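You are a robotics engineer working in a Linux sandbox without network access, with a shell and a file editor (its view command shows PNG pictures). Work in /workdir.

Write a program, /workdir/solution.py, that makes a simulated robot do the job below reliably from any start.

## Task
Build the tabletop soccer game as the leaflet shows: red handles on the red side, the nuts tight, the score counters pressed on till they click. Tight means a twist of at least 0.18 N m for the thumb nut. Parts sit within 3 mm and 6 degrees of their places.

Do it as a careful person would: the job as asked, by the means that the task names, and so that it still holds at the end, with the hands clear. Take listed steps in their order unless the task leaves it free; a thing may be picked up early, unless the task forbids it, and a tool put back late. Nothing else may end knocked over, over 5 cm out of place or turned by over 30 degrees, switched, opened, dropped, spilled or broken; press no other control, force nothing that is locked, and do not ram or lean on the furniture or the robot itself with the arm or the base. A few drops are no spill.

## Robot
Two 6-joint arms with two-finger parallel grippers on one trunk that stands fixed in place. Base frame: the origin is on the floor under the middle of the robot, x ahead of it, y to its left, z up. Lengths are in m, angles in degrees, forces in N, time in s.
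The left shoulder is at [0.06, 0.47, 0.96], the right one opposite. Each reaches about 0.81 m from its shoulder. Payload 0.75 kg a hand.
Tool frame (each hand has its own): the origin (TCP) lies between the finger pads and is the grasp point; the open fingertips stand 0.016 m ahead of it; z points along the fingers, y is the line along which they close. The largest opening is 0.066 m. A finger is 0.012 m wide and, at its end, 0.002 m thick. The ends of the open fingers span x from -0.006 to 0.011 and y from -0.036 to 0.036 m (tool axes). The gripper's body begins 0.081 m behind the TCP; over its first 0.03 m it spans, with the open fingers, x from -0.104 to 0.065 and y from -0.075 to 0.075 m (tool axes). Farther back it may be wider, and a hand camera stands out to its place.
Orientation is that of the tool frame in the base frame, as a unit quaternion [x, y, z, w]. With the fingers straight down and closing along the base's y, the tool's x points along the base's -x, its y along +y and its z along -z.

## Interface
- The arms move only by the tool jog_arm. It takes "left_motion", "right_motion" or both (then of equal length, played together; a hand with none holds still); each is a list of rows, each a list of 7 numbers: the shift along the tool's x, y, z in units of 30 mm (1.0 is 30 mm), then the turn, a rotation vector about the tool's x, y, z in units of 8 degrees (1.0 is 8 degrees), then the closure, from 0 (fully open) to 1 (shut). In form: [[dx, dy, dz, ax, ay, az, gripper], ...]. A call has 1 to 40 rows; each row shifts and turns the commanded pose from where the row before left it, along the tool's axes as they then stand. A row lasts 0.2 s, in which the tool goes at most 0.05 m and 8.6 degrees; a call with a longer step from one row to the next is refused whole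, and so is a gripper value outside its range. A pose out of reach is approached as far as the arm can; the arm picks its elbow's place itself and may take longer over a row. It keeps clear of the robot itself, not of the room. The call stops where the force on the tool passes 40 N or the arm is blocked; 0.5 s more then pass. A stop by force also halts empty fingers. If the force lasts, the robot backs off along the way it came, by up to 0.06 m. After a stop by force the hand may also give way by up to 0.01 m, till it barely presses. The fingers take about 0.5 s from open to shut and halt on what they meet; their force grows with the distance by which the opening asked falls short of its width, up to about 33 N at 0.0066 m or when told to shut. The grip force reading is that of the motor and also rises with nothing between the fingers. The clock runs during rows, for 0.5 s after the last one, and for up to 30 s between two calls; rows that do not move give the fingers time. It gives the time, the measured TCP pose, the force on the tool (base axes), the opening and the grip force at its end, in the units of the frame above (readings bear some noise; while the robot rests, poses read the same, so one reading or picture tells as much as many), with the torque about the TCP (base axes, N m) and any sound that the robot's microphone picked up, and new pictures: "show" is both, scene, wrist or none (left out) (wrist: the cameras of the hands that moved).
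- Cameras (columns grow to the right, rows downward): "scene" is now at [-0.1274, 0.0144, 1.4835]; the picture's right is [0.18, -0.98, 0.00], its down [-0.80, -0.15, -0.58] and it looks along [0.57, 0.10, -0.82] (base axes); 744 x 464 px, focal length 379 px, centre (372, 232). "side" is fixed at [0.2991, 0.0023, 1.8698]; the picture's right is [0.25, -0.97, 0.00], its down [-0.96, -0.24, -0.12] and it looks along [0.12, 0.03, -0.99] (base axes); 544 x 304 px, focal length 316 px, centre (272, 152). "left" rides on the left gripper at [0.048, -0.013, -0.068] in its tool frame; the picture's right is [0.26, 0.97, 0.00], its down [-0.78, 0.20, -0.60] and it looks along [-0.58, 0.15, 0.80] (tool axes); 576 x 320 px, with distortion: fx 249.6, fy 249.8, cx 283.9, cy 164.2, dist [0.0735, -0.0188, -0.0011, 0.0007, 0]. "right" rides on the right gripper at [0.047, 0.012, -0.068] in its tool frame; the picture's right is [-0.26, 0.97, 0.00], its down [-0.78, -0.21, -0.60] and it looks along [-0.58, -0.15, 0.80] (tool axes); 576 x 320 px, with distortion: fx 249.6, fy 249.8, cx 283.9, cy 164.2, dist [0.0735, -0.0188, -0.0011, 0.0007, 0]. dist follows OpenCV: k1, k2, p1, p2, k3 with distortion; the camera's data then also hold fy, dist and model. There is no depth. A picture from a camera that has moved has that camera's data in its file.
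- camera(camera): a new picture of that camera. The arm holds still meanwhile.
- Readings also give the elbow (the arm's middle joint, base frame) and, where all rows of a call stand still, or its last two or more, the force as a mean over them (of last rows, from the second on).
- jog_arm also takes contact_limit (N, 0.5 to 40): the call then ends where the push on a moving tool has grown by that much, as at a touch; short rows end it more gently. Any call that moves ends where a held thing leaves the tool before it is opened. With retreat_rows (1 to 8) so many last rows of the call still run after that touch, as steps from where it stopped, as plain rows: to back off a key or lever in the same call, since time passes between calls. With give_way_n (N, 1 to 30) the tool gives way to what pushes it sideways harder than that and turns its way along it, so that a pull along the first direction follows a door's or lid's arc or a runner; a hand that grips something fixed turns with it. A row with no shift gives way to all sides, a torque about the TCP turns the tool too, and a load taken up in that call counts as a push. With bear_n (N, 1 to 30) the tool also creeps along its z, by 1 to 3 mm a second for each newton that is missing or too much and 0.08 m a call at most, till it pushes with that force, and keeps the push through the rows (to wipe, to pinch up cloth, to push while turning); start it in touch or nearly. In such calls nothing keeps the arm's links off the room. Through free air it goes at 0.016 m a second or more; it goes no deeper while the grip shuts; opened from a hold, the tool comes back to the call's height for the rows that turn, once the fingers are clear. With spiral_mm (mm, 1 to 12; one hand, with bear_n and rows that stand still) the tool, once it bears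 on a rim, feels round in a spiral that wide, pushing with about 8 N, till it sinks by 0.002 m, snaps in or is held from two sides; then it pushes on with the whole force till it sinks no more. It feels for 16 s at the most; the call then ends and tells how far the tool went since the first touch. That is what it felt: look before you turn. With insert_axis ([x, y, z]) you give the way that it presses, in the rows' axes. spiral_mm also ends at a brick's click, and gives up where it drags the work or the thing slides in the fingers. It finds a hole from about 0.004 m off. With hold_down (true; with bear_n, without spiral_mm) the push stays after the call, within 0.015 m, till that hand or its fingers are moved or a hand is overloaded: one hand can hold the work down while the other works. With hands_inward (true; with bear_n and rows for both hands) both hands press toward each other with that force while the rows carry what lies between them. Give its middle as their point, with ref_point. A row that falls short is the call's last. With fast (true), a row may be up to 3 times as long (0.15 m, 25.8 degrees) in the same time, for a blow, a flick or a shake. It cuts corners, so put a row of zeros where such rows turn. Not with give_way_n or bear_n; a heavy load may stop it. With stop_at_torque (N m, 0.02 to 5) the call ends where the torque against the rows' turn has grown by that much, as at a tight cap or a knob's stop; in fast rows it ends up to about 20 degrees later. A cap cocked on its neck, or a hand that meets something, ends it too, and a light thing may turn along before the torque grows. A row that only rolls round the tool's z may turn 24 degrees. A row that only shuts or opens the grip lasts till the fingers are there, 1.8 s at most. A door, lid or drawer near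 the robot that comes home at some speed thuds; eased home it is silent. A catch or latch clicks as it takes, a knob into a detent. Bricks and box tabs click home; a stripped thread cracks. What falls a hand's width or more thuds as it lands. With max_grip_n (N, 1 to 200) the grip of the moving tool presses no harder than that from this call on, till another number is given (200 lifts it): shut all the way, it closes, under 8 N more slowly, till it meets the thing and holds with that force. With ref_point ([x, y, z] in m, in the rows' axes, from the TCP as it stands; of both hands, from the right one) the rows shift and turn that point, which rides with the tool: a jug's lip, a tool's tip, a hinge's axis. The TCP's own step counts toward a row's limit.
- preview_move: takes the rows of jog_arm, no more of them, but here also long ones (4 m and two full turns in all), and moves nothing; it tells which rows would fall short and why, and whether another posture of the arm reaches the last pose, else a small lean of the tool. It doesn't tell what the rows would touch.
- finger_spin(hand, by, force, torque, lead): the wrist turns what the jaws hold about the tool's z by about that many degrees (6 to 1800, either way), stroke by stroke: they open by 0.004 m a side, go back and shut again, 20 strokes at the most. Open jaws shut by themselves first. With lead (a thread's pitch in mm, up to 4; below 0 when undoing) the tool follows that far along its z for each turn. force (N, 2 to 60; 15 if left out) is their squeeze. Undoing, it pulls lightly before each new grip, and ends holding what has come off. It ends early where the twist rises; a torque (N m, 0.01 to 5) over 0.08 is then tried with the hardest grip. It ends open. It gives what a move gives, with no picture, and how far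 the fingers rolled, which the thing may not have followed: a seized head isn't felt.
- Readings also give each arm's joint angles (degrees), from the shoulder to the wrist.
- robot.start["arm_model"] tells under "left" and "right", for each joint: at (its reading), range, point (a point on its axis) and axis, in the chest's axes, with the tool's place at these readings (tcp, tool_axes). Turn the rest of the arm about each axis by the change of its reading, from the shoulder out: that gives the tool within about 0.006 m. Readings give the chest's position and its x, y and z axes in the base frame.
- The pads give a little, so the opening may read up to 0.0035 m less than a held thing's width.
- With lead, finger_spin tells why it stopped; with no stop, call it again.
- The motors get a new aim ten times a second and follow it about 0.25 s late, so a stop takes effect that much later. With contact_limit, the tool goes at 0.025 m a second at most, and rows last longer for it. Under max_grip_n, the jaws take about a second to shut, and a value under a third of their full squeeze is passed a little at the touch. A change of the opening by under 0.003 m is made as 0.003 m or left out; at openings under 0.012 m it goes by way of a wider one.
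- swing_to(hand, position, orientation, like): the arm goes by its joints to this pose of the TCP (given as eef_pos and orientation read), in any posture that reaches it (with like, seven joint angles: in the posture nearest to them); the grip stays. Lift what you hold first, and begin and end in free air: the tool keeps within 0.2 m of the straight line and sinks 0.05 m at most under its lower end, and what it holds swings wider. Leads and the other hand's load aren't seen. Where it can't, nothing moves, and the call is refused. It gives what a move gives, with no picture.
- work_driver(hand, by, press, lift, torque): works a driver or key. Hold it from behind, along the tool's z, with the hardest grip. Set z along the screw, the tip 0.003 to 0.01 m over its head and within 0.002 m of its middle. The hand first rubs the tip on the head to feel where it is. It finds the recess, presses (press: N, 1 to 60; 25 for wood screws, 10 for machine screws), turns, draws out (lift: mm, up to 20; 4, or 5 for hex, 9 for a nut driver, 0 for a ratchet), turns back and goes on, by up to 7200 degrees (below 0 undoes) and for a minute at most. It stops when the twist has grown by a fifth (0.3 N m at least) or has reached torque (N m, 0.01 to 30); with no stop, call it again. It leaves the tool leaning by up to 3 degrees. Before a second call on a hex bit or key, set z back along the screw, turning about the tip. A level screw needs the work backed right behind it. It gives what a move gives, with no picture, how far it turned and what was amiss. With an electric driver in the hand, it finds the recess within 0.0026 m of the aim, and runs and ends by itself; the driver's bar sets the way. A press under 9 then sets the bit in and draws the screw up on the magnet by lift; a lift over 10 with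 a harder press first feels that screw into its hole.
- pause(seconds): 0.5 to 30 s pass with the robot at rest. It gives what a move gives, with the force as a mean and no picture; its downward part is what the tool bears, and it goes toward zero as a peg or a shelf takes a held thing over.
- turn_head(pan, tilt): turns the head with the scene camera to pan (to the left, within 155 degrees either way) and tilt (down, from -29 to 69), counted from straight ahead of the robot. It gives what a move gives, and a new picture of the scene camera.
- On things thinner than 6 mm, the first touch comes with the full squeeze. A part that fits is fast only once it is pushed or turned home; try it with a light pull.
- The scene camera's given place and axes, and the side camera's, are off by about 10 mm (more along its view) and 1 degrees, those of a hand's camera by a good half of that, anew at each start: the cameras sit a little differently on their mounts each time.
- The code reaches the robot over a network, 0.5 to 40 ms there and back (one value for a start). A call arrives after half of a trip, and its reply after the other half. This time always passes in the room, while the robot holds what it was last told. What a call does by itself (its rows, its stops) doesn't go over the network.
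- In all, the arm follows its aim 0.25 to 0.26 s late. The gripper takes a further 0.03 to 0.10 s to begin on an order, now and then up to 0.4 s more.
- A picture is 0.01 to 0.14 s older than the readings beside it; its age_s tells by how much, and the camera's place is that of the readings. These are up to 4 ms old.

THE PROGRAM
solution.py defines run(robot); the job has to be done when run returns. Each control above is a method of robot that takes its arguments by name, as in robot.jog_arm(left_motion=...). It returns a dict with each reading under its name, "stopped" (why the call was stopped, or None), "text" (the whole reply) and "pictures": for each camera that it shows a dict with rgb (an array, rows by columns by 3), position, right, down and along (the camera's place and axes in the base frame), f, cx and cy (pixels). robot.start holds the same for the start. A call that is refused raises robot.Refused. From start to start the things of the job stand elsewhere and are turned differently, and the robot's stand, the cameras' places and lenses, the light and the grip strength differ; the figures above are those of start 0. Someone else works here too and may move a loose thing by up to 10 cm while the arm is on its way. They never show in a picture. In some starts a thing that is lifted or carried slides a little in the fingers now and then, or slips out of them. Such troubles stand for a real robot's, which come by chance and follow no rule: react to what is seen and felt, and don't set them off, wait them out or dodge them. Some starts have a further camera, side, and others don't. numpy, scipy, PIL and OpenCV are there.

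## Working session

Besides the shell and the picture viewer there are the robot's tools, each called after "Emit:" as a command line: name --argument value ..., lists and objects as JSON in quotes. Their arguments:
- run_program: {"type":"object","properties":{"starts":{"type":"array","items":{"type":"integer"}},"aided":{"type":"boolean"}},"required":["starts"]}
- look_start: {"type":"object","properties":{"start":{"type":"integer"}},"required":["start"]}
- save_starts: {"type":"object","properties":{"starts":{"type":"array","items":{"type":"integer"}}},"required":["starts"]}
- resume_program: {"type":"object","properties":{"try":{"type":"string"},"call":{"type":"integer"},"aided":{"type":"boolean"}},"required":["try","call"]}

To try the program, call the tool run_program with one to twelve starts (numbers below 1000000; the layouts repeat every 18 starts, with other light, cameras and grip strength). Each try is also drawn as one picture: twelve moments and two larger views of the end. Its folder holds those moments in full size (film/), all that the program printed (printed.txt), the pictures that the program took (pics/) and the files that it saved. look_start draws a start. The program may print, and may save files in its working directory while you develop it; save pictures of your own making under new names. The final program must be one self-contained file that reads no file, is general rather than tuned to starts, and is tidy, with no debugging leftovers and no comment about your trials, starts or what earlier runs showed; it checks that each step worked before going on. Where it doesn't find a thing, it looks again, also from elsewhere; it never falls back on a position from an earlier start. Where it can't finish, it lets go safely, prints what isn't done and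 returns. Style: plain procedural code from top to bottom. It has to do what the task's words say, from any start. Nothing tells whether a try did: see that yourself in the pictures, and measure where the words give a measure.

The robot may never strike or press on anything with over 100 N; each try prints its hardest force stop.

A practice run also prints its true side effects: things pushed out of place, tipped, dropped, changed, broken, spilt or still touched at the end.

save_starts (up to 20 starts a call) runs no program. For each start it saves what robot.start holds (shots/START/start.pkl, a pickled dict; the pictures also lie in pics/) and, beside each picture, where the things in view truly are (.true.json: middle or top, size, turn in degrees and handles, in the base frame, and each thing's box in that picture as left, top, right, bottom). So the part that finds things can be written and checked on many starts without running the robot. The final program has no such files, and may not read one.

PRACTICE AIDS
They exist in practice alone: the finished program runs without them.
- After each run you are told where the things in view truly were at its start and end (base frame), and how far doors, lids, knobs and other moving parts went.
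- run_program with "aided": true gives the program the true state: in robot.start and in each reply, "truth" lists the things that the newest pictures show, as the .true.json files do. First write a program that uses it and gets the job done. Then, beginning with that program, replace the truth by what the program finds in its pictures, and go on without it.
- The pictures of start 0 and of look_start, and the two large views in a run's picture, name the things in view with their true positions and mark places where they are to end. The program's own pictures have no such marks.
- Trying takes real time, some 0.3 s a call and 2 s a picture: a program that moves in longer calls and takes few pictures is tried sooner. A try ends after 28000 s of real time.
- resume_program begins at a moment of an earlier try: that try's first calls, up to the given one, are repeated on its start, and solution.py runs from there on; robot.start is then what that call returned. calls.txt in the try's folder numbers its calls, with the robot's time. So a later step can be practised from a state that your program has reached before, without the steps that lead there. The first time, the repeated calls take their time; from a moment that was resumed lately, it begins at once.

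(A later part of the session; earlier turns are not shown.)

```bash
cd /workdir && cat src/g_box.py
```

```text
# ---------------------------------------------------------------- bringing the box within reach

STUDS = np.array([[x, y, 80] for x in (-125, 125) for y in (-81, 81)]) * MM
BOX_RIM = np.array([[x, y, 0] for x in np.linspace(-167, 167, 23) for y in np.linspace(-87, 87, 13) if abs(x) == 167 or abs(y) == 87]) * MM


def stud_distances(boxes):
    """For each hand, pose of the box and stud: how far the stud is from the shoulder."""
    return np.array([length((apply(boxes, STUDS) - shoulder(hand))[..., :2]) for hand in HANDS])


def box_ways():
    """Ways (stacks of poses) to places where the box lies across the robot's front, clear of other things.
    There are none if it lies well enough already."""
    box = THINGS["box"]
    around = [thing for thing in others(box) if not thing["fitted"]]
    heights = np.maximum(heights_of(around), widened(heights_of(loose()), 12))
    room = cv2.distanceTransform((heights < TABLE + MM).astype(np.uint8), cv2.DIST_L2, 5) * CELL

    def crowding(poses, overhang):
        rim = apply(poses, BOX_RIM)
        edges = np.minimum(rim[..., 0] - STATE["front"] + overhang, STATE["front"] + 0.42 - rim[..., 0])
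        return np.square(ramp(np.minimum(room[cells_of(rim)], edges + 0.02), 0.02, 0)).max(-1)

    start = np.r_[box["T"][:2, 3], yaw_of(box["T"])]
    ends = np.array([start] + [[x, y, start[2] + wrapped(across + skew - start[2])] for x in STATE["front"] + np.arange(0.08, 0.25, 0.005)
                               for y in np.arange(-0.05, 0.25, 0.01) for across in (-90, 90) for skew in (-16, -8, 0, 8, 16)])
    poses = shift(ends[:, 0], ends[:, 1], TABLE) @ turn("z", ends[:, 2])
    cost = 40 * np.maximum(stud_distances(poses).min(0).max(-1) - 0.54, 0) + 2 * np.abs(ends[:, 1]) + 2 * np.abs(np.cos(ends[:, 2] * DEG))
    cost[1:] += 8 * crowding(poses[1:], 0) + 2 * length(ends[1:, :2] - start[:2]) + np.abs(ends[1:, 2] - start[2]) / 200
    if cost[0] < cost.min() + 0.5:
        return []
    u = np.linspace(0, 1, 31)[:, None]
    bends = np.mgrid[-0.06:0.061:0.015, -0.06:0.061:0.015, :1].reshape(3, -1).T
    ways = []
    for k in np.argsort(cost[1:])[:24] + 1:
        shares = np.stack([np.c_[u ** p, u ** q, u ** r] for p, q, r in ((1, 1, 1), (2, 1, 1), (3, 3, 1), (1, 3, 1), (1, 1, 2))])
        tracks = (start + shares * (ends[k] - start))[:, None] + np.sin(np.pi * u) * bends[:, None]
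        tracks = tracks.reshape(-1, len(u), 3)
        poses = shift(tracks[..., 0], tracks[..., 1], TABLE) @ turn("z", tracks[..., 2])
        left, right = stud_distances(poses).max(2)
        stretch = np.maximum(left, right[:, ::-1]).min(1)
        effort = 20 * crowding(poses, 0.04).mean(1) + 3 * length(np.diff(tracks[..., :2], axis=1)).sum(1) + 2 * ramp(stretch, 0.64, 0.74)
        ways.append((cost[k] + effort.min(), poses[effort.argmin()]))
    return ways


def stud_holds(way):
    """Each hand's tool poses, holding a stud of its own, as far along the way as the arms can go, and how awkward that is."""
    studs, wide, tools, costs = apply(way, STUDS), obstacles(THINGS["box"])[2], {}, {}
    for hand in HANDS:
        outward = studs - shoulder(hand)
        heading = np.arctan2(outward[..., 1], outward[..., 0]) / DEG
        tools[hand] = pose(studs) @ pointing(heading, np.arange(0, 46, 5.0)[:, None, None]) @ shift(-2.5 * MM, 0, -11 * MM)
        cost = strain(hand, tools[hand]) + np.linspace(0, 0.5, 10)[:, None, None]
        cost += 5 * ramp(gap(wide, tools[hand].reshape(-1, 4, 4), BODY_POINTS), 0.015, 0).reshape(cost.shape)
        costs[hand] = np.maximum.accumulate(cost, 1)
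    apart = np.minimum.accumulate(studs[:, :, None, 1] - studs[:, None, :, 1]) > 0.08
    total = costs["left"].min(0)[:, :, None] + costs["right"].min(0)[:, None, :] + np.linspace(15, 0, len(way))[:, None, None]
    total = np.where(apart, total + 50 * (0.3 - length(STUDS[:, None] - STUDS)), np.inf)
    last, *chosen = np.unravel_index(total.argmin(), total.shape)
    return total.min(), {hand: tools[hand][costs[hand][:, last, k].argmin(), :last + 1, k] for hand, k in zip(HANDS, chosen)}


def drag_box(way, holds):
    """Takes the box by two studs and slides it along the way. The shoulders' swing is soft, so its command is made to lead."""
    box = THINGS["box"]
    for hand in HANDS:
        set_opening(hand, 0.03)
        travel(hand, raised(holds[hand][0], 0.03))
    for hand in HANDS:
        T, score = measure(wrist_view(hand), box, box["T"], np.diag([3, 3, 1.5, 0.4, 0.4, 1]), blockers(others(box)))
        moved = (apply(T, STUDS) - apply(box["T"], STUDS))[length(apply(box["T"], STUDS) - holds[hand][0, :3, 3]).argmin()]
        print("  stud", hand, round(score, 2), moved / MM)  # DEV
        if score < least_score(box) - 0.15 or length(moved) > 0.008:
            raise RuntimeError("the box isn't where it was")
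        settle(hand, pose(moved) @ holds[hand][0], 1.5)
    for hand in HANDS:
        set_opening(hand, 0)
    lead = {hand: np.zeros(6) for hand in HANDS}
    for k in [*range(1, len(holds["left"])), -1, -1]:
        if min(opening(hand) for hand in HANDS) < 0.002:
            break
        wanted = {hand: joints_for(hand, holds[hand][k]) for hand in HANDS}
        follow({hand: [wanted[hand] + lead[hand]] for hand in HANDS}, rest=False, free=False)
        for hand in HANDS:
            lead[hand][0] = np.clip(0.8 * (lead[hand] + wanted[hand] - read_joints(hand))[0], -6, 6)
        place(box, way[:len(holds["left"])][k])
        box["checked"] = False
    for hand in HANDS:
        relax(hand)
    for hand in HANDS:
        set_opening(hand, 0.03)
    for hand in HANDS:
        park(hand)


def bring_box():
    """One drag of the box toward a place where the hands can turn a nut on every stud. True if it is there already."""
    if not locate(THINGS["box"]):
        raise RuntimeError("the box isn't to be seen")
    place(THINGS["box"], levelled(THINGS["box"]["T"]))
    options = [(cost, way, *stud_holds(way)) for cost, way in box_ways()]
    if not options:
        return True
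    _, way, _, holds = min(options, key=lambda option: option[0] + 0.3 * option[2])
    print("drag to", show(way[-1]), len(holds["left"]), "reach %.3f" % stud_distances(way[-1]).min(0).max())  # DEV
    for hand in HANDS:
        park(hand)
    drag_box(way, holds)
    return False
```

```bash
cd /workdir && cat src/k_job.py
```

```text
# ---------------------------------------------------------------- the job

STEPS = [("red goal", "blue goal"), ("red keeper rod", "blue keeper rod"), ("red striker rod", "blue striker rod"),
         ("rail 1", "rail 2"), ("nut 1", "nut 2", "nut 3", "nut 4"), ("red counter", "blue counter")]
SEATED = dict(goal=(2.4, 2.4), rod=(2.4, 6), rail=(3.5, 8), nut=(3, 3), counter=(6, 6))  # mm across and above, as seen


def persist(title, step, *arguments, times=14):
    """Repeats a step until it says that it is done, freeing the hands after each mishap. False if it never does."""
    STATE["letdowns"], mishap = [], False
    for _ in range(times):
        try:
            for hand in HANDS if mishap else ():
                free_hand(hand)
            mishap = False
            if step(*arguments):
                return True
        except RuntimeError as trouble:
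            print("%s: %s" % (title, trouble))
            STATE["letdowns"] += [arm.pop("bound for") for arm in ARMS.values() if "bound for" in arm]
            mishap = True
    return False


def get_bearings():
    """Finds the table and the box, calibrates the hands on it, and sees roughly where everything else is."""
    for hand in HANDS:
        park(hand)
    call("turn_head", pan=5, tilt=50)
    view = scene_view()
    find_table(view)
    survey(view, [THINGS["box"]])
    if THINGS["box"]["T"] is None or not calibrate():
        return False
    view = scene_view()
    correct_head_camera(view)
    find_table(view)
    survey(view, list(THINGS.values())[1:])
    return True


def take_stock():
    """Takes a close look at every part, so that the box is not dragged into one."""
    parts = [THINGS[name] for names in STEPS for name in names]
    for part in parts:
        if part["T"] is not None and not part["checked"]:
            look_for(part)
    for part in parts:
        if not part["checked"]:
            locate(part)
    return True


def move(part):
    """Picks the part up and fits it, or sets it down where it can be taken the right way."""
    hop = plan_hop(part)
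    print("plan", part["name"], hop["hand"], round(hop["cost"], 1), round(hop["taking"], 1), tiltof(hop["before"] @ hop["grasp"]), tiltof(hop["after"] @ hop["grasp"]), "w%d" % (hop["width"] / MM), show(hop["after"]), hop["last"])  # DEV
    if hop["taking"] > 8 and part["kind"] != "rod":
        way, tool, cost = best_shove(part)
        print("  shove", way, cost)  # DEV
        if cost < min(hop["taking"] - 4, 30):
            return shove(part, way, tool)
    if not np.isfinite(hop["cost"]):
        raise RuntimeError("no grasp reaches it")
    take_hold(part, hop)
    ARMS[hop["hand"]]["may carry"] = True
    lift(hop["hand"])
    if hop["last"]:
        FITTERS[part["kind"]](hop["hand"], inverse(THINGS["box"]["T"]) @ hop["after"])
    else:
        set_down(hop["hand"], hop["after"])
    part["started"] = hop["last"]


def adjust_rod(rod):
    """The rod lies in its slots, but off the middle or with its players raised."""
    hop = plan_hop(rod, with_rests=[False])
    print("plan adjust", rod["name"], hop["hand"], round(hop["cost"], 1), tiltof(hop["before"] @ hop["grasp"]), tiltof(hop["after"] @ hop["grasp"]), show(hop["after"]))  # DEV
    if not np.isfinite(hop["cost"]):
        raise RuntimeError("no grasp reaches it")
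    take_hold(rod, hop)
    centre_rod(hop["hand"], inverse(THINGS["box"]["T"]) @ hop["after"])


def advance(part):
    """Looks at the part and takes it one stage further. True once it is seen in its place, and is fast if it has to be."""
    box, kind = THINGS["box"], part["kind"]
    if not locate(part):
        raise RuntimeError("it isn't to be seen")
    if not box["checked"] and not locate(box):
        raise RuntimeError("the box isn't to be seen")
    seat, across, above = seating(part)
    print("seating %s: across %.1f above %.1f" % (part["name"], across, above))  # DEV
    if across < SEATED[kind][0] and -6 < above < SEATED[kind][1] and (part["fast"] or kind not in ("nut", "counter")):
        part.update(fitted=True, seat=seat, T=box["T"] @ seat)
        return True
    part["fast"] = False
    place(box, levelled(box["T"]))
    try:
        if kind == "nut" and across < 9 and -6 < above < (12 if part.get("started") else 4.5):
            screw_down(part, seat)
        elif kind == "rod" and (across < 22 and above < 8 or THINGS["rail 1"]["fitted"]):
            adjust_rod(part)
        elif kind == "rail" and across < 9 and 15 < above < 26 and abs(part["T"][2, 0]) > 0.04 and part.pop("started", False):
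            drop_rail_end(part, seat)
        elif kind == "counter" and across < 4 and above < 5 and part.pop("started", False):
            press_on(part)
        else:
            move(part)
    finally:
        box["checked"] = False
    return False


def assemble():
    """Fits the parts in the leaflet's order; within a step, the one that is easiest to take comes first.
    The rods are free to slide, so they are looked at once more in the end."""
    box, home = THINGS["box"], None
    for names in STEPS + [(name,) for name in STEPS[1] + STEPS[2]]:
        if not THINGS["rail 1"]["fitted"] and (home is None or box["T"] is None or length(middle_of(box) - home) > 0.025):
            persist("box", bring_box, times=6)
            home = middle_of(box) if box["T"] is not None else None
            checkpoint("box")  # DEV
        for name in names:
            if THINGS[name]["fitted"]:
                THINGS[name].update(fitted=False, checked=False)
        while parts := [THINGS[name] for name in names if not THINGS[name]["fitted"]]:
            part = parts[0] if len(parts) == 1 else min(parts, key=lambda part: np.inf if part["T"] is None else plan_hop(part)["cost"])
            if not persist(part["name"], advance, part):
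                return
            checkpoint(part["name"].replace(" ", "_"))  # DEV


def clear_hands():
    for hand in HANDS:
        free_hand(hand)
        park(hand)
    return True


def run(robot):
    robot = Spy(robot)  # DEV
    wake(robot)
    list_things()
    if persist("bearings", get_bearings, times=4):
        checkpoint("cal")  # DEV
        persist("parts", take_stock, times=3)
        checkpoint("stock")  # DEV
        assemble()
    persist("hands", clear_hands, times=4)
    undone = [name for names in STEPS for name in names if not THINGS[name]["fitted"]]
    print("Not fitted: " + ", ".join(undone) if undone else "The game is built.")
```

```bash
cd /workdir && cat src/a_geometry.py src/b_arms.py
```

```text
import cv2
import numpy as np
from scipy.optimize import least_squares
from scipy.spatial import ConvexHull
from scipy.spatial.transform import Rotation

MM = 0.001
DEG = np.pi / 180
UP = np.array([0.0, 0.0, 1.0])


# ---------------------------------------------------------------- poses (4 x 4 matrices, also in stacks)

def pose(p=(0, 0, 0), R=np.eye(3)):
    p, R = np.asarray(p, float), np.asarray(R, float)
    T = np.zeros(np.broadcast_shapes(p.shape[:-1], R.shape[:-2]) + (4, 4))
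    T[..., :3, :3], T[..., :3, 3], T[..., 3, 3] = R, p, 1
    return T


def rotation(vector):
    vector = np.asarray(vector, float)
    return Rotation.from_rotvec(vector.reshape(-1, 3)).as_matrix().reshape(vector.shape[:-1] + (3, 3))


def turn(axis, degrees):
    """A pose that turns about 'x', 'y', 'z' or a unit vector."""
    axis = np.eye(3)["xyz".index(axis)] if isinstance(axis, str) else np.asarray(axis)
    return pose(R=rotation(np.asarray(degrees)[..., None] * DEG * axis))


def shift(x=0.0, y=0.0, z=0.0):
    return pose(np.stack(np.broadcast_arrays(x, y, z), -1))


def inverse(T):
    R = np.swapaxes(T[..., :3, :3], -1, -2)
    return pose(-(R @ T[..., :3, 3:])[..., 0], R)


def apply(T, points):
    """Points (n x 3) under a pose, or under each pose of a stack."""
    points = np.asarray(points, float)
    if points.ndim == 1:
        return T[..., :3, :3] @ points + T[..., :3, 3]
    return points @ np.swapaxes(T[..., :3, :3], -1, -2) + T[..., None, :3, 3]


def turn_of(T):
    """The rotation vector of a pose, in degrees."""
    return Rotation.from_matrix(T[:3, :3]).as_rotvec() / DEG


def nudged(T, x):
    """T shifted by x[:3] (mm) and turned about its own origin by x[3:] (degrees), both in the outer axes."""
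    x = np.asarray(x, float)
    return pose(T[..., :3, 3] + x[..., :3] * MM, rotation(x[..., 3:] * DEG) @ T[..., :3, :3])


def nudge_between(A, B):
    """The x for which nudged(A, x) is B."""
    return np.r_[(B[:3, 3] - A[:3, 3]) / MM, turn_of(B @ inverse(A))]


def yaw_of(T):
    return np.arctan2(T[..., 1, 0], T[..., 0, 0]) / DEG


def wrapped(degrees):
    return (degrees + 180) % 360 - 180


def length(v):
    return np.linalg.norm(v, axis=-1)


def ramp(x, zero_at, one_at):
    return np.clip((x - zero_at) / (one_at - zero_at), 0, 1)


# ---------------------------------------------------------------- solids made of coloured convex pieces (mm)

def block(x0, x1, y0, y1, z0, z1):
    return np.array([[x, y, z] for x in (x0, x1) for y in (y0, y1) for z in (z0, z1)], float)


def prism(outline, axis, start, end):
    return np.array([np.insert(np.array(p, float), axis, t) for p in outline for t in (start, end)])


def lathe(profile, axis=2, at=(0, 0, 0), sides=16):
    """A turned piece; the profile lists (place along the axis, radius)."""
    angles = np.arange(sides) * 2 * np.pi / sides
    return np.array([np.insert([r * np.cos(a), r * np.sin(a)], axis, h) for h, r in profile for a in angles]) + at


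def solid(pieces, step=2.0, rounding=0.0):
    """Face planes, corners and points along the edges of a list of (colour, corners). The edges of thick pieces are rounded."""
    planes, first, corners, marks = [], [], [], []
    for colour, points in pieces:
        points = np.asarray(points, float) * MM
        radius = rounding * MM * (colour != "other" and np.ptp(points, axis=0).min() > 2 * MM)
        hull = ConvexHull(points)
        faces, face = np.unique(np.round(hull.equations, 6) + 0.0, axis=0, return_inverse=True)
        face = face.ravel()
        first.append(len(planes))
        planes += list(faces)
        corners.append(points[hull.vertices])
        for s, neighbours in enumerate(hull.neighbors):
            for j, t in enumerate(neighbours):
                n1, n2 = faces[face[s], :3], faces[face[t], :3]
                a, b = points[np.delete(hull.simplices[s], j)]
                span = length(b - a)
                if t > s and n1 @ n2 < 0.9999 and span > 0.5 * MM:
                    count = max(1, round(span / MM / step))
                    along = (np.arange(count)[:, None] + 0.5) / count
                    marks.append(np.c_[a + (b - a) * along, np.tile(np.r_[(b - a) / span, n1, n2, radius], (count, 1))])
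    marks = np.vstack(marks)
    return dict(planes=np.array(planes, np.float32), first=np.array(first), corners=corners,
                colours=np.array([COLOURS.index(c) for c, _ in pieces] + [-1]),
                p=marks[:, :3], tangent=marks[:, 3:6], n1=marks[:, 6:9], n2=marks[:, 9:12], radius=marks[:, 12:])


def cast(model, C, rays):
    """Depth, colour and face normal met by camera rays; C is the solid's pose in the camera."""
    planes = model["planes"]
    slope = planes[:, :3] @ (rays @ C[:3, :3]).T.astype(np.float32)
    slope[np.abs(slope) < 1e-9] = 1e-9
    t = -(planes[:, :3] @ inverse(C)[:3, 3] + planes[:, 3]).astype(np.float32)[:, None] / slope
    entries = np.where(slope < 0, t, -np.inf)
    near = np.maximum.reduceat(entries, model["first"])
    far = np.minimum.reduceat(np.where(slope > 0, t, np.inf), model["first"])
    near = np.where((near <= far) & (near > 0), near, np.inf)
    piece, depth = near.argmin(0), near.min(0)
    owner = np.searchsorted(model["first"], np.arange(len(planes)), "right") - 1
    face = np.where(owner[:, None] == piece, entries, -np.inf).argmax(0)
    return depth, model["colours"][np.where(np.isfinite(depth), piece, -1)], planes[face, :3]


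COLOURS = ["red", "blue", "yellow", "green", "brown", "tan", "cream", "black", "other"]


# ---------------------------------------------------------------- the arms

TABLE = 0.74
HANDS = ("left", "right")
SIDE = {"left": 1, "right": -1}
OPEN = 0.066
UPPER_ARM, FOREARM, WRIST_TO_TCP = np.hypot(0.06, 0.3), 0.3, 0.2
ELBOW_BEND = np.arctan2(0.06, 0.3) / DEG

STATE = {}  # the robot, its last reply and what is known about the table
ARMS = {}   # for each hand: the commanded pose, the grip, what it holds, and its calibration


def shoulder(hand):
    return np.array([0.06, 0.47 * SIDE[hand], 0.96])


def arm_pose(hand, q):
    """The tool's pose at the six moving joints' angles."""
    q = np.asarray(q, float)
    T = pose(shoulder(hand)) @ turn("z", q[..., 0]) @ turn("y", q[..., 1]) @ shift(0.06, 0, 0.3) @ turn("y", q[..., 2])
    return T @ shift(z=FOREARM) @ turn("z", q[..., 3]) @ turn("y", q[..., 4]) @ turn("z", q[..., 5]) @ shift(z=WRIST_TO_TCP)


def arm_joints(hand, T):
    """The joint angles for a pose of the tool; beyond reach, those of the stretched arm."""
    wrist = T[..., :3, 3] - WRIST_TO_TCP * T[..., :3, 2] - shoulder(hand)
    d = np.clip(length(wrist), 0.1, UPPER_ARM + FOREARM - 1e-6)
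    swing = np.arctan2(wrist[..., 1], wrist[..., 0]) / DEG
    slope = np.arccos(wrist[..., 2] / length(wrist))
    upper = (slope - np.arccos((UPPER_ARM ** 2 + d * d - FOREARM ** 2) / (2 * UPPER_ARM * d))) / DEG - ELBOW_BEND
    fore = (slope + np.arccos((FOREARM ** 2 + d * d - UPPER_ARM ** 2) / (2 * FOREARM * d))) / DEG
    M = inverse(turn("z", swing) @ turn("y", fore)) @ T
    return np.stack([swing, upper, fore - upper, np.arctan2(M[..., 1, 2], M[..., 0, 2]) / DEG,
                     np.arccos(M[..., 2, 2].clip(-1, 1)) / DEG, np.arctan2(M[..., 2, 1], -M[..., 2, 0]) / DEG], -1)


def strain(hand, T):
    """0 for a comfortable posture, more near the arm's limits, infinite beyond them."""
    q = joints_for(hand, T)
    margins = np.stack([(69.2 - q[..., 1]) / 19, (q[..., 2] - 24) / 30, (165 - q[..., 2]) / 15, (115 - np.abs(q[..., 3])) / 40,
                        (q[..., 4] - 14) / 16, (120 - q[..., 4]) / 12, (166 - np.abs(q[..., 5])) / 25], -1)
    return np.where(margins.min(-1) > 0, np.square(1 - margins.clip(0, 1)).sum(-1), np.inf)


def call(control, **arguments):
    """Works one of the robot's controls, and keeps its reply and what was heard. Mishaps raise RuntimeError."""
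    try:
        STATE["reply"] = getattr(STATE["robot"], control)(**arguments)
    except STATE["robot"].Refused as refusal:
        raise RuntimeError("%s was refused: %s" % (control, refusal))
    STATE["heard"] += "".join(line for line in STATE["reply"]["text"].splitlines() if line.startswith("heard"))
    return STATE["reply"]


def read_pose(hand):
    reply = STATE["reply"]
    return pose(reply[hand + "_eef_pos"], Rotation.from_quat(reply[hand + "_orientation"]).as_matrix())


def read_joints(hand):
    return arm_joints(hand, read_pose(hand))


def opening(hand):
    return STATE["reply"][hand + "_opening"]


def tool_pose(hand):
    """Where the tool truly is: the readings with the joints' calibrated offsets."""
    return arm_pose(hand, read_joints(hand) + ARMS[hand]["offsets"])


def joints_for(hand, T):
    """The readings at which the tool truly is at T."""
    return arm_joints(hand, T) - ARMS[hand]["offsets"]


def lags(hand, q):
    """Reading minus command of each joint (friction and weight) while its angle grows, and while it shrinks."""
    out = length(apply(arm_pose(hand, q), [0, 0, -0.1])[:2] - shoulder(hand)[:2])
    usual = [[-0.16, 0.2, -0.2, -0.3, -0.15, -0.2], [0.24, 0.2 + 4.4 * out, 0.95, 0.22, 0.4, 0.25]]
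    return usual + ARMS[hand]["trim"]


def commands_for(hand, path, rest):
    """Commands that lead each joint through its friction along the path; at rest they lie amid the dead band."""
    arm, commands = ARMS[hand], []
    for q in path:
        moving = np.abs(q - arm["planned"]) > 0.04
        arm["way"] = np.where(moving, np.sign(q - arm["planned"]), arm["way"])
        arm["planned"] = np.where(moving, q, arm["planned"])
        growing, shrinking = lags(hand, q)
        middle = arm["planned"] - (growing + shrinking) / 2
        commands.append(middle + arm["way"] * (shrinking - growing) / 2)
    if rest:
        commands += [commands[-1]] * 3 + [middle]
    return arm_pose(hand, commands)


def rows_between(A, B, count, closure):
    D = inverse(A) @ B
    steps = [np.eye(4)] + [pose(D[:3, 3] * k / count, rotation(turn_of(D) * DEG * k / count)) for k in range(1, count + 1)]
    steps = [inverse(a) @ b for a, b in zip(steps, steps[1:])]
    return [[*(S[:3, 3] / 0.03), *(turn_of(S) / 8), closure] for S in steps]


def lose_aim(hand):
    """After a control has moved the hand by itself, the command is only known to lie near the reading."""
    q = read_joints(hand)
    ARMS[hand].update(aim=arm_pose(hand, q - lags(hand, q).mean(0)), planned=q, way=np.zeros(6), lost=True)


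def command(aims, **options):
    """Plays commanded poses, equally many for each hand given."""
    rows = {hand: [] for hand in aims}
    for step in zip(*aims.values()):
        moves = [inverse(ARMS[hand]["aim"]) @ T for hand, T in zip(aims, step)]
        only_roll = all(length(D[:3, 3]) + length(D[:2, 2]) < 1e-9 for D in moves)
        count = int(max(max(length(D[:3, 3]) / 0.045, length(turn_of(D)) / (16 if only_roll else 8)) for D in moves)) + 1
        for hand, T in zip(aims, step):
            rows[hand] += rows_between(ARMS[hand]["aim"], T, count, ARMS[hand]["closure"])
            ARMS[hand]["aim"] = T
    for first in range(0, len(rows[hand]), 40):
        reply = call("jog_arm", **{hand + "_motion": rows[hand][first:first + 40] for hand in aims}, **options)
        if reply["stopped"] or "short by" in reply["text"]:
            print([l[:60] for l in reply["text"].splitlines() if "short" in l or l.startswith((hand + "_ft", hand + "_eef"))])  # DEV
            for hand in aims:
                lose_aim(hand)
            raise RuntimeError("the arm was stopped: %s" % (reply["stopped"] or "a row fell short"))


def follow(paths, rest=True, free=True, **options):
    """Leads the hands along paths of joint readings. Free moves teach how far the joints lag, unless the arm is stretched."""
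    before = {hand: read_joints(hand) for hand in paths}
    for hand in paths:
        if rest:
            ARMS[hand]["planned"] = before[hand]
    command({hand: commands_for(hand, path, rest) for hand, path in paths.items()}, **options)
    for hand, path in paths.items():
        arm = ARMS[hand]
        if free:
            miss = (read_joints(hand) - arm["planned"]) * (np.abs(arm["planned"] - before[hand]) > 0.04)
            miss *= ramp(arm["planned"][2] + arm["offsets"][2], 24, 36) / max(np.abs(miss).max() / 0.7, 1)
            arm["trim"] = (arm["trim"] + miss * np.where(arm["way"] == [[1], [-1]], 0.7, 0.2)).clip(-2.5, 2.5)
        if rest:
            arm["way"] = np.zeros(6)


def eased(count):
    """Shares of a way that begin and end slowly."""
    u = np.arange(1, count + 1) / count
    return (u + u * u * (3 - 2 * u)) / 2


def line(A, B, step=12 * MM):
    """Poses along the straight way from A to B."""
    x = nudge_between(A, B)
    return nudged(A, eased(int(max(length(x[:3]) * MM / step, length(x[3:]) / 4)) + 1)[:, None] * x)


def raised(T, height):
    return shift(z=height) @ T


def glide(hand, T, step=12 * MM, free=True):
    follow({hand: joints_for(hand, line(tool_pose(hand), T, step))}, free=free)


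def settle(hand, T, within=0.7):
    """Brings the tool to T in free air, to within so many mm if it can."""
    for _ in range(4):
        glide(hand, T)
        miss = nudge_between(tool_pose(hand), T)
        if length(miss[:3]) < within and length(miss[3:]) < 0.4 * within:
            break


def feel(hand, z, give=2.5, step=1.5, first=0):
    """Lowers the tool to the height z in short steps, until it is held back by about `give` mm (2 to 3 N each). Gives the mm left.
    The lag and the push that it has while it sinks freely are only the joints' friction."""
    start, free_lag, free_push = tool_pose(hand), 4.5, 4
    ARMS[hand]["planned"] = read_joints(hand)
    trace = []  # DEV
    way = (start[2, 3] - z) / MM
    for down in np.arange(min(max(first, step), way), way + 6, step):
        follow({hand: [joints_for(hand, raised(start, -down * MM))]}, rest=False, free=False)
        lag, push = (tool_pose(hand) - start)[2, 3] / MM + down, STATE["reply"][hand + "_ft_force"][2]
        trace.append("%.1f/%.0f" % (lag, push))  # DEV
        free_lag, free_push = np.clip(lag, 0, free_lag), np.clip(push, 1.5, free_push)
        if down - lag > way - 1 or lag - free_lag + min((push - free_push) / 2, give + 1) > give + 2:
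            break
    print("    feel", *trace[-8:], "drift", nudge_between(start, tool_pose(hand))[:2].round(1))  # DEV
    return (tool_pose(hand)[2, 3] - z) / MM


def relax(hand):
    """Takes the push off the tool where it stands."""
    ARMS[hand].update(planned=read_joints(hand), way=np.zeros(6))
    follow({hand: [read_joints(hand)]}, rest=False, free=False)


def set_opening(hand, width, force=200):
    ARMS[hand]["closure"] = float(np.clip(1 - width / OPEN, 0, 1))
    command({hand: [ARMS[hand]["aim"]] * 4}, max_grip_n=force)


def regain_aim(hand):
    """Tells the arm to be where it is, so that its command is known again."""
    for _ in range(3):
        if ARMS[hand]["lost"]:
            lose_aim(hand)
            T = ARMS[hand]["aim"]
            reply = call("swing_to", hand=hand, position=list(T[:3, 3]), orientation=list(Rotation.from_matrix(T[:3, :3]).as_quat()),
                         like=list(STATE["reply"][hand + "_joint angles"]))
            ARMS[hand]["lost"] = bool(reply["stopped"])


def sweep(hand, A, B, fineness=1):
    """Joint angles along the way by the joints from tool pose A to B."""
    a, b = arm_joints(hand, A), arm_joints(hand, B)
    way = length(np.diff(arm_pose(hand, np.linspace(a, b, 9))[:, :3, 3], axis=0)).sum()
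    return a + eased(int(fineness * max(way / 0.03, np.abs(b - a).max() / 6)) + 1)[:, None] * (b - a)


def pointing(heading, tilt, roll=0.0):
    """The tool's turn with the fingers leaning by `tilt` toward `heading`, then rolled about their own axis."""
    return turn("z", heading) @ turn("y", 180 - np.asarray(tilt)) @ turn("z", roll)


def wake(robot):
    STATE.clear()
    STATE.update(robot=robot, reply=robot.start, heard="", front=0.4, letdowns=[])
    for hand in HANDS:
        lens = view_of(robot.start["pictures"][hand])
        mount = inverse(read_pose(hand)) @ lens["T"]
        ARMS[hand] = {"offsets": np.zeros(6), "trim": np.zeros((2, 6)), "given mount": mount, "mount": mount,
                      "lens": dict(K=lens["K"], hidden=lens["hidden"]), "closure": 0.0, "holds": None}
        lose_aim(hand)
        regain_aim(hand)
```

```bash
cd /workdir && cat src/f_moving.py
```

```text
# ---------------------------------------------------------------- keeping clear of things

def gripper_points():
    """Points on the shut fingers (with the side that each opens to) and on the gripper's body."""
    sections = [finger_section(z, 0) for z in (16, 12, 7, 1, -6, -14, -23, -33, -45, -58, -70)]
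    finger = np.vstack(sections + [(s[[0, 1]] + s[[2, 3]]) / 2 for s in sections[3:]])
    plate = [(x, y, z) for x in (-40, -20, 0, 20, 40) for y in range(-75, 76, 25) for z in (-81, -111, -141) if z == -81 or abs(x) == 40]
    motor = [(x, y, z) for x in (-104, -82, -60) for y in (-25, 0, 25) for z in (-83, -115, -145, -175)]
    camera = [(x, y, z) for x in (32, 48, 65) for y in (-30, -10, 10, 30) for z in (-60, -85, -110)]
    wrist = lathe([(-140, 45), (-175, 45), (-210, 45), (-245, 45)], sides=8)
    return (np.vstack([finger, finger * [1, -1, 1]]) * MM, np.repeat([[0, 1, 0], [0, -1, 0]], len(finger), 0),
            np.vstack([plate, motor, camera, wrist]) * MM)


FINGER_POINTS, FINGER_SIDES, BODY_POINTS = gripper_points()
DECK_EDGE = np.array([0.182, 0, 0.865])
OVER_PARTS = TABLE + 0.075


def obstacles(*but):
    """Height maps with three widths of margin. The widest also holds the robot's own deck and the leaflet at the back."""
    heights = heights_of(others(*but))
    wide = widened(heights, 12)
    wide[cells_of(np.array([STATE["front"] + 0.44, 0]))[0]:] = TABLE + 0.32
    wide[:cells_of(DECK_EDGE)[0]] = DECK_EDGE[2]
    return widened(heights, 2), widened(heights, 6), wide


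def gap(heights, tools, points):
    """How high the lowest of the points stays over the map, for each tool pose."""
    gaps = [np.zeros(0)]
    for part in np.array_split(tools, len(tools) // 400 + 1):
        spots = apply(part, points)
        gaps.append((spots[..., 2] - heights[cells_of(spots)]).min(-1))
    return np.concatenate(gaps)


def fingers_at(width):
    return FINGER_POINTS + FINGER_SIDES * width / 2


def held_pose(hand):
    return tool_pose(hand) @ ARMS[hand]["grip"]


def letdown_cost(tools):
    """Makes poses dear that are close to one at which something has gone wrong."""
    cost = np.zeros(len(tools))
    for T in STATE["letdowns"]:
        cost += 2 * (length(tools[:, :3, 3] - T[:3, 3]) < 0.04) * ((tools[:, :3, :3] * T[:3, :3]).sum((1, 2)) > 2.8)
    return cost


def travel(hand, T):
    """Takes the tool to T: up as far as is needed, across by the joints, and down. Loads go low, empty hands high."""
    arm, here, wide = ARMS[hand], tool_pose(hand), obstacles()[2]
    points = np.vstack([BODY_POINTS, fingers_at(opening(hand))])
    if arm["holds"] is None:
        wide = np.maximum(wide, OVER_PARTS)
    else:
        points = np.vstack([points, apply(arm["grip"], arm["holds"]["model"]["p"][::12])])
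    routes = []
    for level in np.arange(min(here[2, 3], T[2, 3]), max(here[2, 3], T[2, 3], 1.0) + 0.01, 0.01):
        A, B = raised(here, max(level - here[2, 3], 0)), raised(T, max(level - T[2, 3], 0))
        across = sweep(hand, A, B)
        routes.append((min(gap(wide, arm_pose(hand, sweep(hand, A, B, 3)), points).min(), 0.018), -level, A, across, B))
    _, _, A, across, B = max(routes, key=lambda route: route[:2])
    arm["bound for"] = T
    follow({hand: np.vstack([joints_for(hand, line(here, A, 0.02)), across - arm["offsets"], joints_for(hand, line(B, T, 0.02))])})


def park(hand):
    """Moves the hand out of the way of the other hand and of the scene camera."""
    spot = shift(0.3, 0.5 * SIDE[hand], 1.05) @ pointing(0, 0)
    if length(tool_pose(hand)[:3, 3] - spot[:3, 3]) > 0.03:
        travel(hand, spot)


def other_hand(hand):
    return HANDS[hand == "left"]


# ---------------------------------------------------------------- looking with the hands' cameras

def hide_fingers(view, mount, width):
    mask = np.zeros(view["hidden"].shape, np.uint8)
    for _, corners in finger_pieces(width, -50):
        shade(view, mask, apply(inverse(mount), corners * MM), 1)
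    return view["hidden"] | (cv2.dilate(mask, np.ones((7, 7))) > 0)


def wrist_picture(hand):
    """A new picture of the hand's camera, with the joint readings that belong to it."""
    command({hand: [ARMS[hand]["aim"]]}, show="wrist")
    view = view_of(STATE["reply"]["pictures"][hand])
    view["joints"] = read_joints(hand)
    return view


def wrist_view(hand):
    arm, view = ARMS[hand], wrist_picture(hand)
    view["tool"] = arm_pose(hand, view["joints"] + arm["offsets"])
    view.update(T=view["tool"] @ arm["mount"], white=arm["white"], hidden=hide_fingers(view, arm["mount"], opening(hand)))
    return view


def viewpoints(hand, target, points, distances, but=()):
    """Tool poses whose camera has the target beside the fingers, with a cost that grows where the points don't show."""
    arm = ARMS[hand]
    heading, tilt, roll, distance = (g.ravel() for g in np.meshgrid(range(0, 360, 30), (0, 15, 30, 45), range(0, 360, 30), distances))
    R = pointing(heading, tilt, roll)
    ray = rays_of(arm["lens"], [arm["lens"]["K"][0, 2], 70])
    spot = apply(arm["mount"], distance[:, None] * ray / length(ray))
    tools = pose(target - (R[:, :3, :3] @ spot[..., None])[..., 0]) @ R
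    cost = 2 * strain(hand, tools) + 4 * distance + letdown_cost(tools)
    usable = np.isfinite(cost) & ((tilt > 0) | (heading == 0))
    usable[usable] = gap(np.maximum(obstacles()[2], OVER_PARTS), tools[usable], np.vstack([BODY_POINTS, fingers_at(OPEN)])) > 0.02
    tools, cost = tools[usable], cost[usable]
    if not len(tools):
        return np.eye(4)[None], np.array([np.inf])
    cameras = tools @ arm["mount"]
    sight = cameras[:, None, :3, 3] - points
    steps = points[:, None] + sight[:, :, None] * np.linspace(0.04, 0.6, 20)[:, None]
    unseen = (heights_of(others(*but))[cells_of(steps)] > steps[..., 2]).any(-1)
    unseen |= at_pixels(hide_fingers(arm["lens"], arm["mount"], OPEN), project(arm["lens"], apply(inverse(cameras), points)))
    slope = np.arccos(sight[..., 2].mean(1) / length(sight.mean(1))) / DEG
    way = np.abs(arm_joints(hand, tools) - read_joints(hand)).max(1)
    return tools, cost + 5 * unseen.mean(1) + ((slope - 22) / 25) ** 2 + way / 500


def look_at(points, distance, but=()):
    """A picture of the points, from about this far, by the hand that sees them best."""
    options = {hand: viewpoints(hand, points.mean(0), points, distance + np.array([0, 0.04, 0.08]), but) for hand in HANDS}
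    hand = min(HANDS, key=lambda hand: options[hand][1].min())
    tools, cost = options[hand]
    if not np.isfinite(cost.min()):
        return None
    park(other_hand(hand))
    travel(hand, tools[cost.argmin()])
    set_opening(hand, OPEN)
    return wrist_view(hand)


def look_for(thing):
    """Takes a close look at where the thing was last seen, and more from elsewhere until it is sure. True if it is found."""
    for attempt, within in enumerate((0.035, 0.14, 0.035)):
        near, size = apply(thing["T"], thing["anchor"]), length(thing["corners"] - thing["middle"]).max()
        view = look_at(sample_points(thing, thing["T"]), 0.16 + 0.5 * size + 0.4 * (within - 0.035), [thing])
        if view is None:
            break
        score = recognise(view, thing, near, within)
        print("look", thing["name"], round(score, 2), show(thing["T"]))  # DEV
        take_in(view, thing)
        keep(view, "look " + thing["name"], [(t, t["T"]) for t in others()])  # DEV
        found = score > least_score(thing)
        sure = length(apply(thing["T"], thing["anchor"]) - near) < 0.025 and (thing["kind"] != "goal" or length(thing["facing"]) > 0.1)
        if found and (sure or attempt == 2):
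            return True
        if not found and attempt:
            break
        thing["checked"] = False
        STATE["letdowns"].append(view["tool"])
    forget(thing)
    return False


def locate(thing):
    """Finds the thing with a hand's camera: where it was, where the head's camera sees it, or anywhere on the table."""
    last = middle_of(thing) if thing["T"] is not None else np.array([STATE["front"] + 0.2, -0.25, TABLE])
    if thing["T"] is not None and look_for(thing):
        return True
    for hand in HANDS:
        park(hand)
    survey(scene_view(), [thing])
    if thing["T"] is not None and look_for(thing):
        return True
    thing["misses"] += 1
    spots = np.mgrid[0.06:0.4:0.15, STATE["right"] + 0.12:STATE["left"] - 0.08:0.17, :1].reshape(3, -1).T + [STATE["front"], 0, TABLE]
    for spot in sorted(spots, key=lambda spot: length(spot - last)):
        view = look_at(spot + block(-60, 60, -70, 70, 15, 16) * MM, 0.22)
        if view is not None:
            take_in(view)
            keep(view, "sweep " + thing["name"], [(t, t["T"]) for t in others()])  # DEV
            if thing["T"] is not None and look_for(thing):
                return True
    return False


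# ---------------------------------------------------------------- calibration: joint offsets and camera mounts

def adjust(sightings, finger_poses):
    """Finds the joints' offsets, the cameras' mounts and the box's pose that agree best with what the cameras saw."""
    box, start = THINGS["box"], THINGS["box"]["T"]

    def unpack(x):
        arms = {hand: (y[:6], nudged(ARMS[hand]["given mount"], y[6:])) for hand, y in zip(HANDS, (x[:12], x[12:24]))}
        return arms, nudged(shift(*start[:2, 3], TABLE) @ turn("z", yaw_of(start)), [x[24], x[25], 0, 0, 0, x[26]])

    def misses(x):
        arms, B = unpack(x)
        return np.array([nudge_between(B, arm_pose(hand, q + arms[hand][0]) @ arms[hand][1] @ C) for hand, q, C in sightings])

    def residuals(x):
        fingers = [nudge_between(np.eye(4), unpack(x)[0][hand][1] @ C) / [0.2, 0.2, 0.5, 0.4, 0.4, 0.1] for hand, C in finger_poses.items()]
        usual = np.tile([2] * 6 + [10] * 3 + [0.7] * 3, 2)
        return np.r_[(misses(x) / [0.7, 0.7, 0.7, 0.2, 0.2, 0.15]).ravel(), np.ravel(fingers), x[:24] / usual, x[24:] / 50]

    x = least_squares(residuals, np.zeros(27), loss="soft_l1", ftol=1e-4).x
    arms, box["T"] = unpack(x)
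    for hand in HANDS:
        ARMS[hand]["offsets"], ARMS[hand]["mount"] = arms[hand]
    return length(misses(x)[:, :3])


def varied_views(hand, count=7):
    """Pictures of the box from postures that differ as much as they can."""
    box = THINGS["box"]
    tools, cost = viewpoints(hand, middle_of(box) + [0, 0.03 * SIDE[hand], 0], sample_points(box, box["T"]), (0.2, 0.25), [box])
    tools = tools[(cost < cost.min() + 2.5) & (tools[:, 2, 3] > TABLE + 0.15)]
    joints = arm_joints(hand, tools) / [15, 15, 25, 30, 25, 80]
    chosen = [length(joints - joints.mean(0)).argmin()]
    while len(chosen) < count:
        chosen.append(length(joints[:, None] - joints[chosen]).min(1).argmax())
    views = []
    for k in sorted(chosen, key=lambda k: joints[k, 5]):
        travel(hand, tools[k])
        views.append(wrist_picture(hand))
    park(hand)
    return views


def calibrate():
    """The readings are some degrees off. Pictures of the box and of the fingers show by how much. True if they agree."""
    box, sightings, finger_poses, right_way_round = THINGS["box"], [], {}, 0
    fingers = solid(finger_pieces(OPEN, -20), 1)
    for hand in HANDS:
        arm, views = ARMS[hand], varied_views(hand)
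        blend = dict(views[0], rgb=np.mean([view["rgb"] for view in views], 0), T=arm["given mount"], layers={})
        spread = np.diag([8, 8, 8, 0.6, 0.6, 0.6])
        T = refine([blend], fingers, search(blend, fingers, np.eye(4), spread, rounds=3)[0], spread, expected=np.eye(4))[0]
        finger_poses[hand] = inverse(blend["T"]) @ T
        arm["mount"] = inverse(finger_poses[hand])
        for view in views:
            view.update(T=arm_pose(hand, view["joints"] + arm["offsets"]) @ arm["mount"], hidden=hide_fingers(view, arm["mount"], OPEN))
        arm["white"] = white_of(views)
        while views:
            view = views.pop()
            view.update(T=arm_pose(hand, view["joints"] + arm["offsets"]) @ arm["mount"], white=arm["white"])
            spread = np.diag([15, 15, 8, 2, 2, 3])
            T, fit = search(view, box["model"], box["T"], spread, rounds=3)
            T, met, _ = refine([view], box["model"], T, spread)
            if fit > 0.5 and met > 0.6:
                sightings.append((hand, view["joints"], inverse(view["T"]) @ T))
                misses = adjust(sightings, finger_poses)
                right_way_round += match(view, box["model"], T, (), 1500) - match(view, box["model"], T @ turn("z", 180), (), 1500)
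    print("way round", right_way_round)  # DEV
    place(box, box["T"] @ turn("z", 180 * (right_way_round < 0)))
    return all(sum(miss < 2.5 for miss, sighting in zip(misses, sightings) if sighting[0] == hand) >= 5 for hand in HANDS) if sightings else False
```

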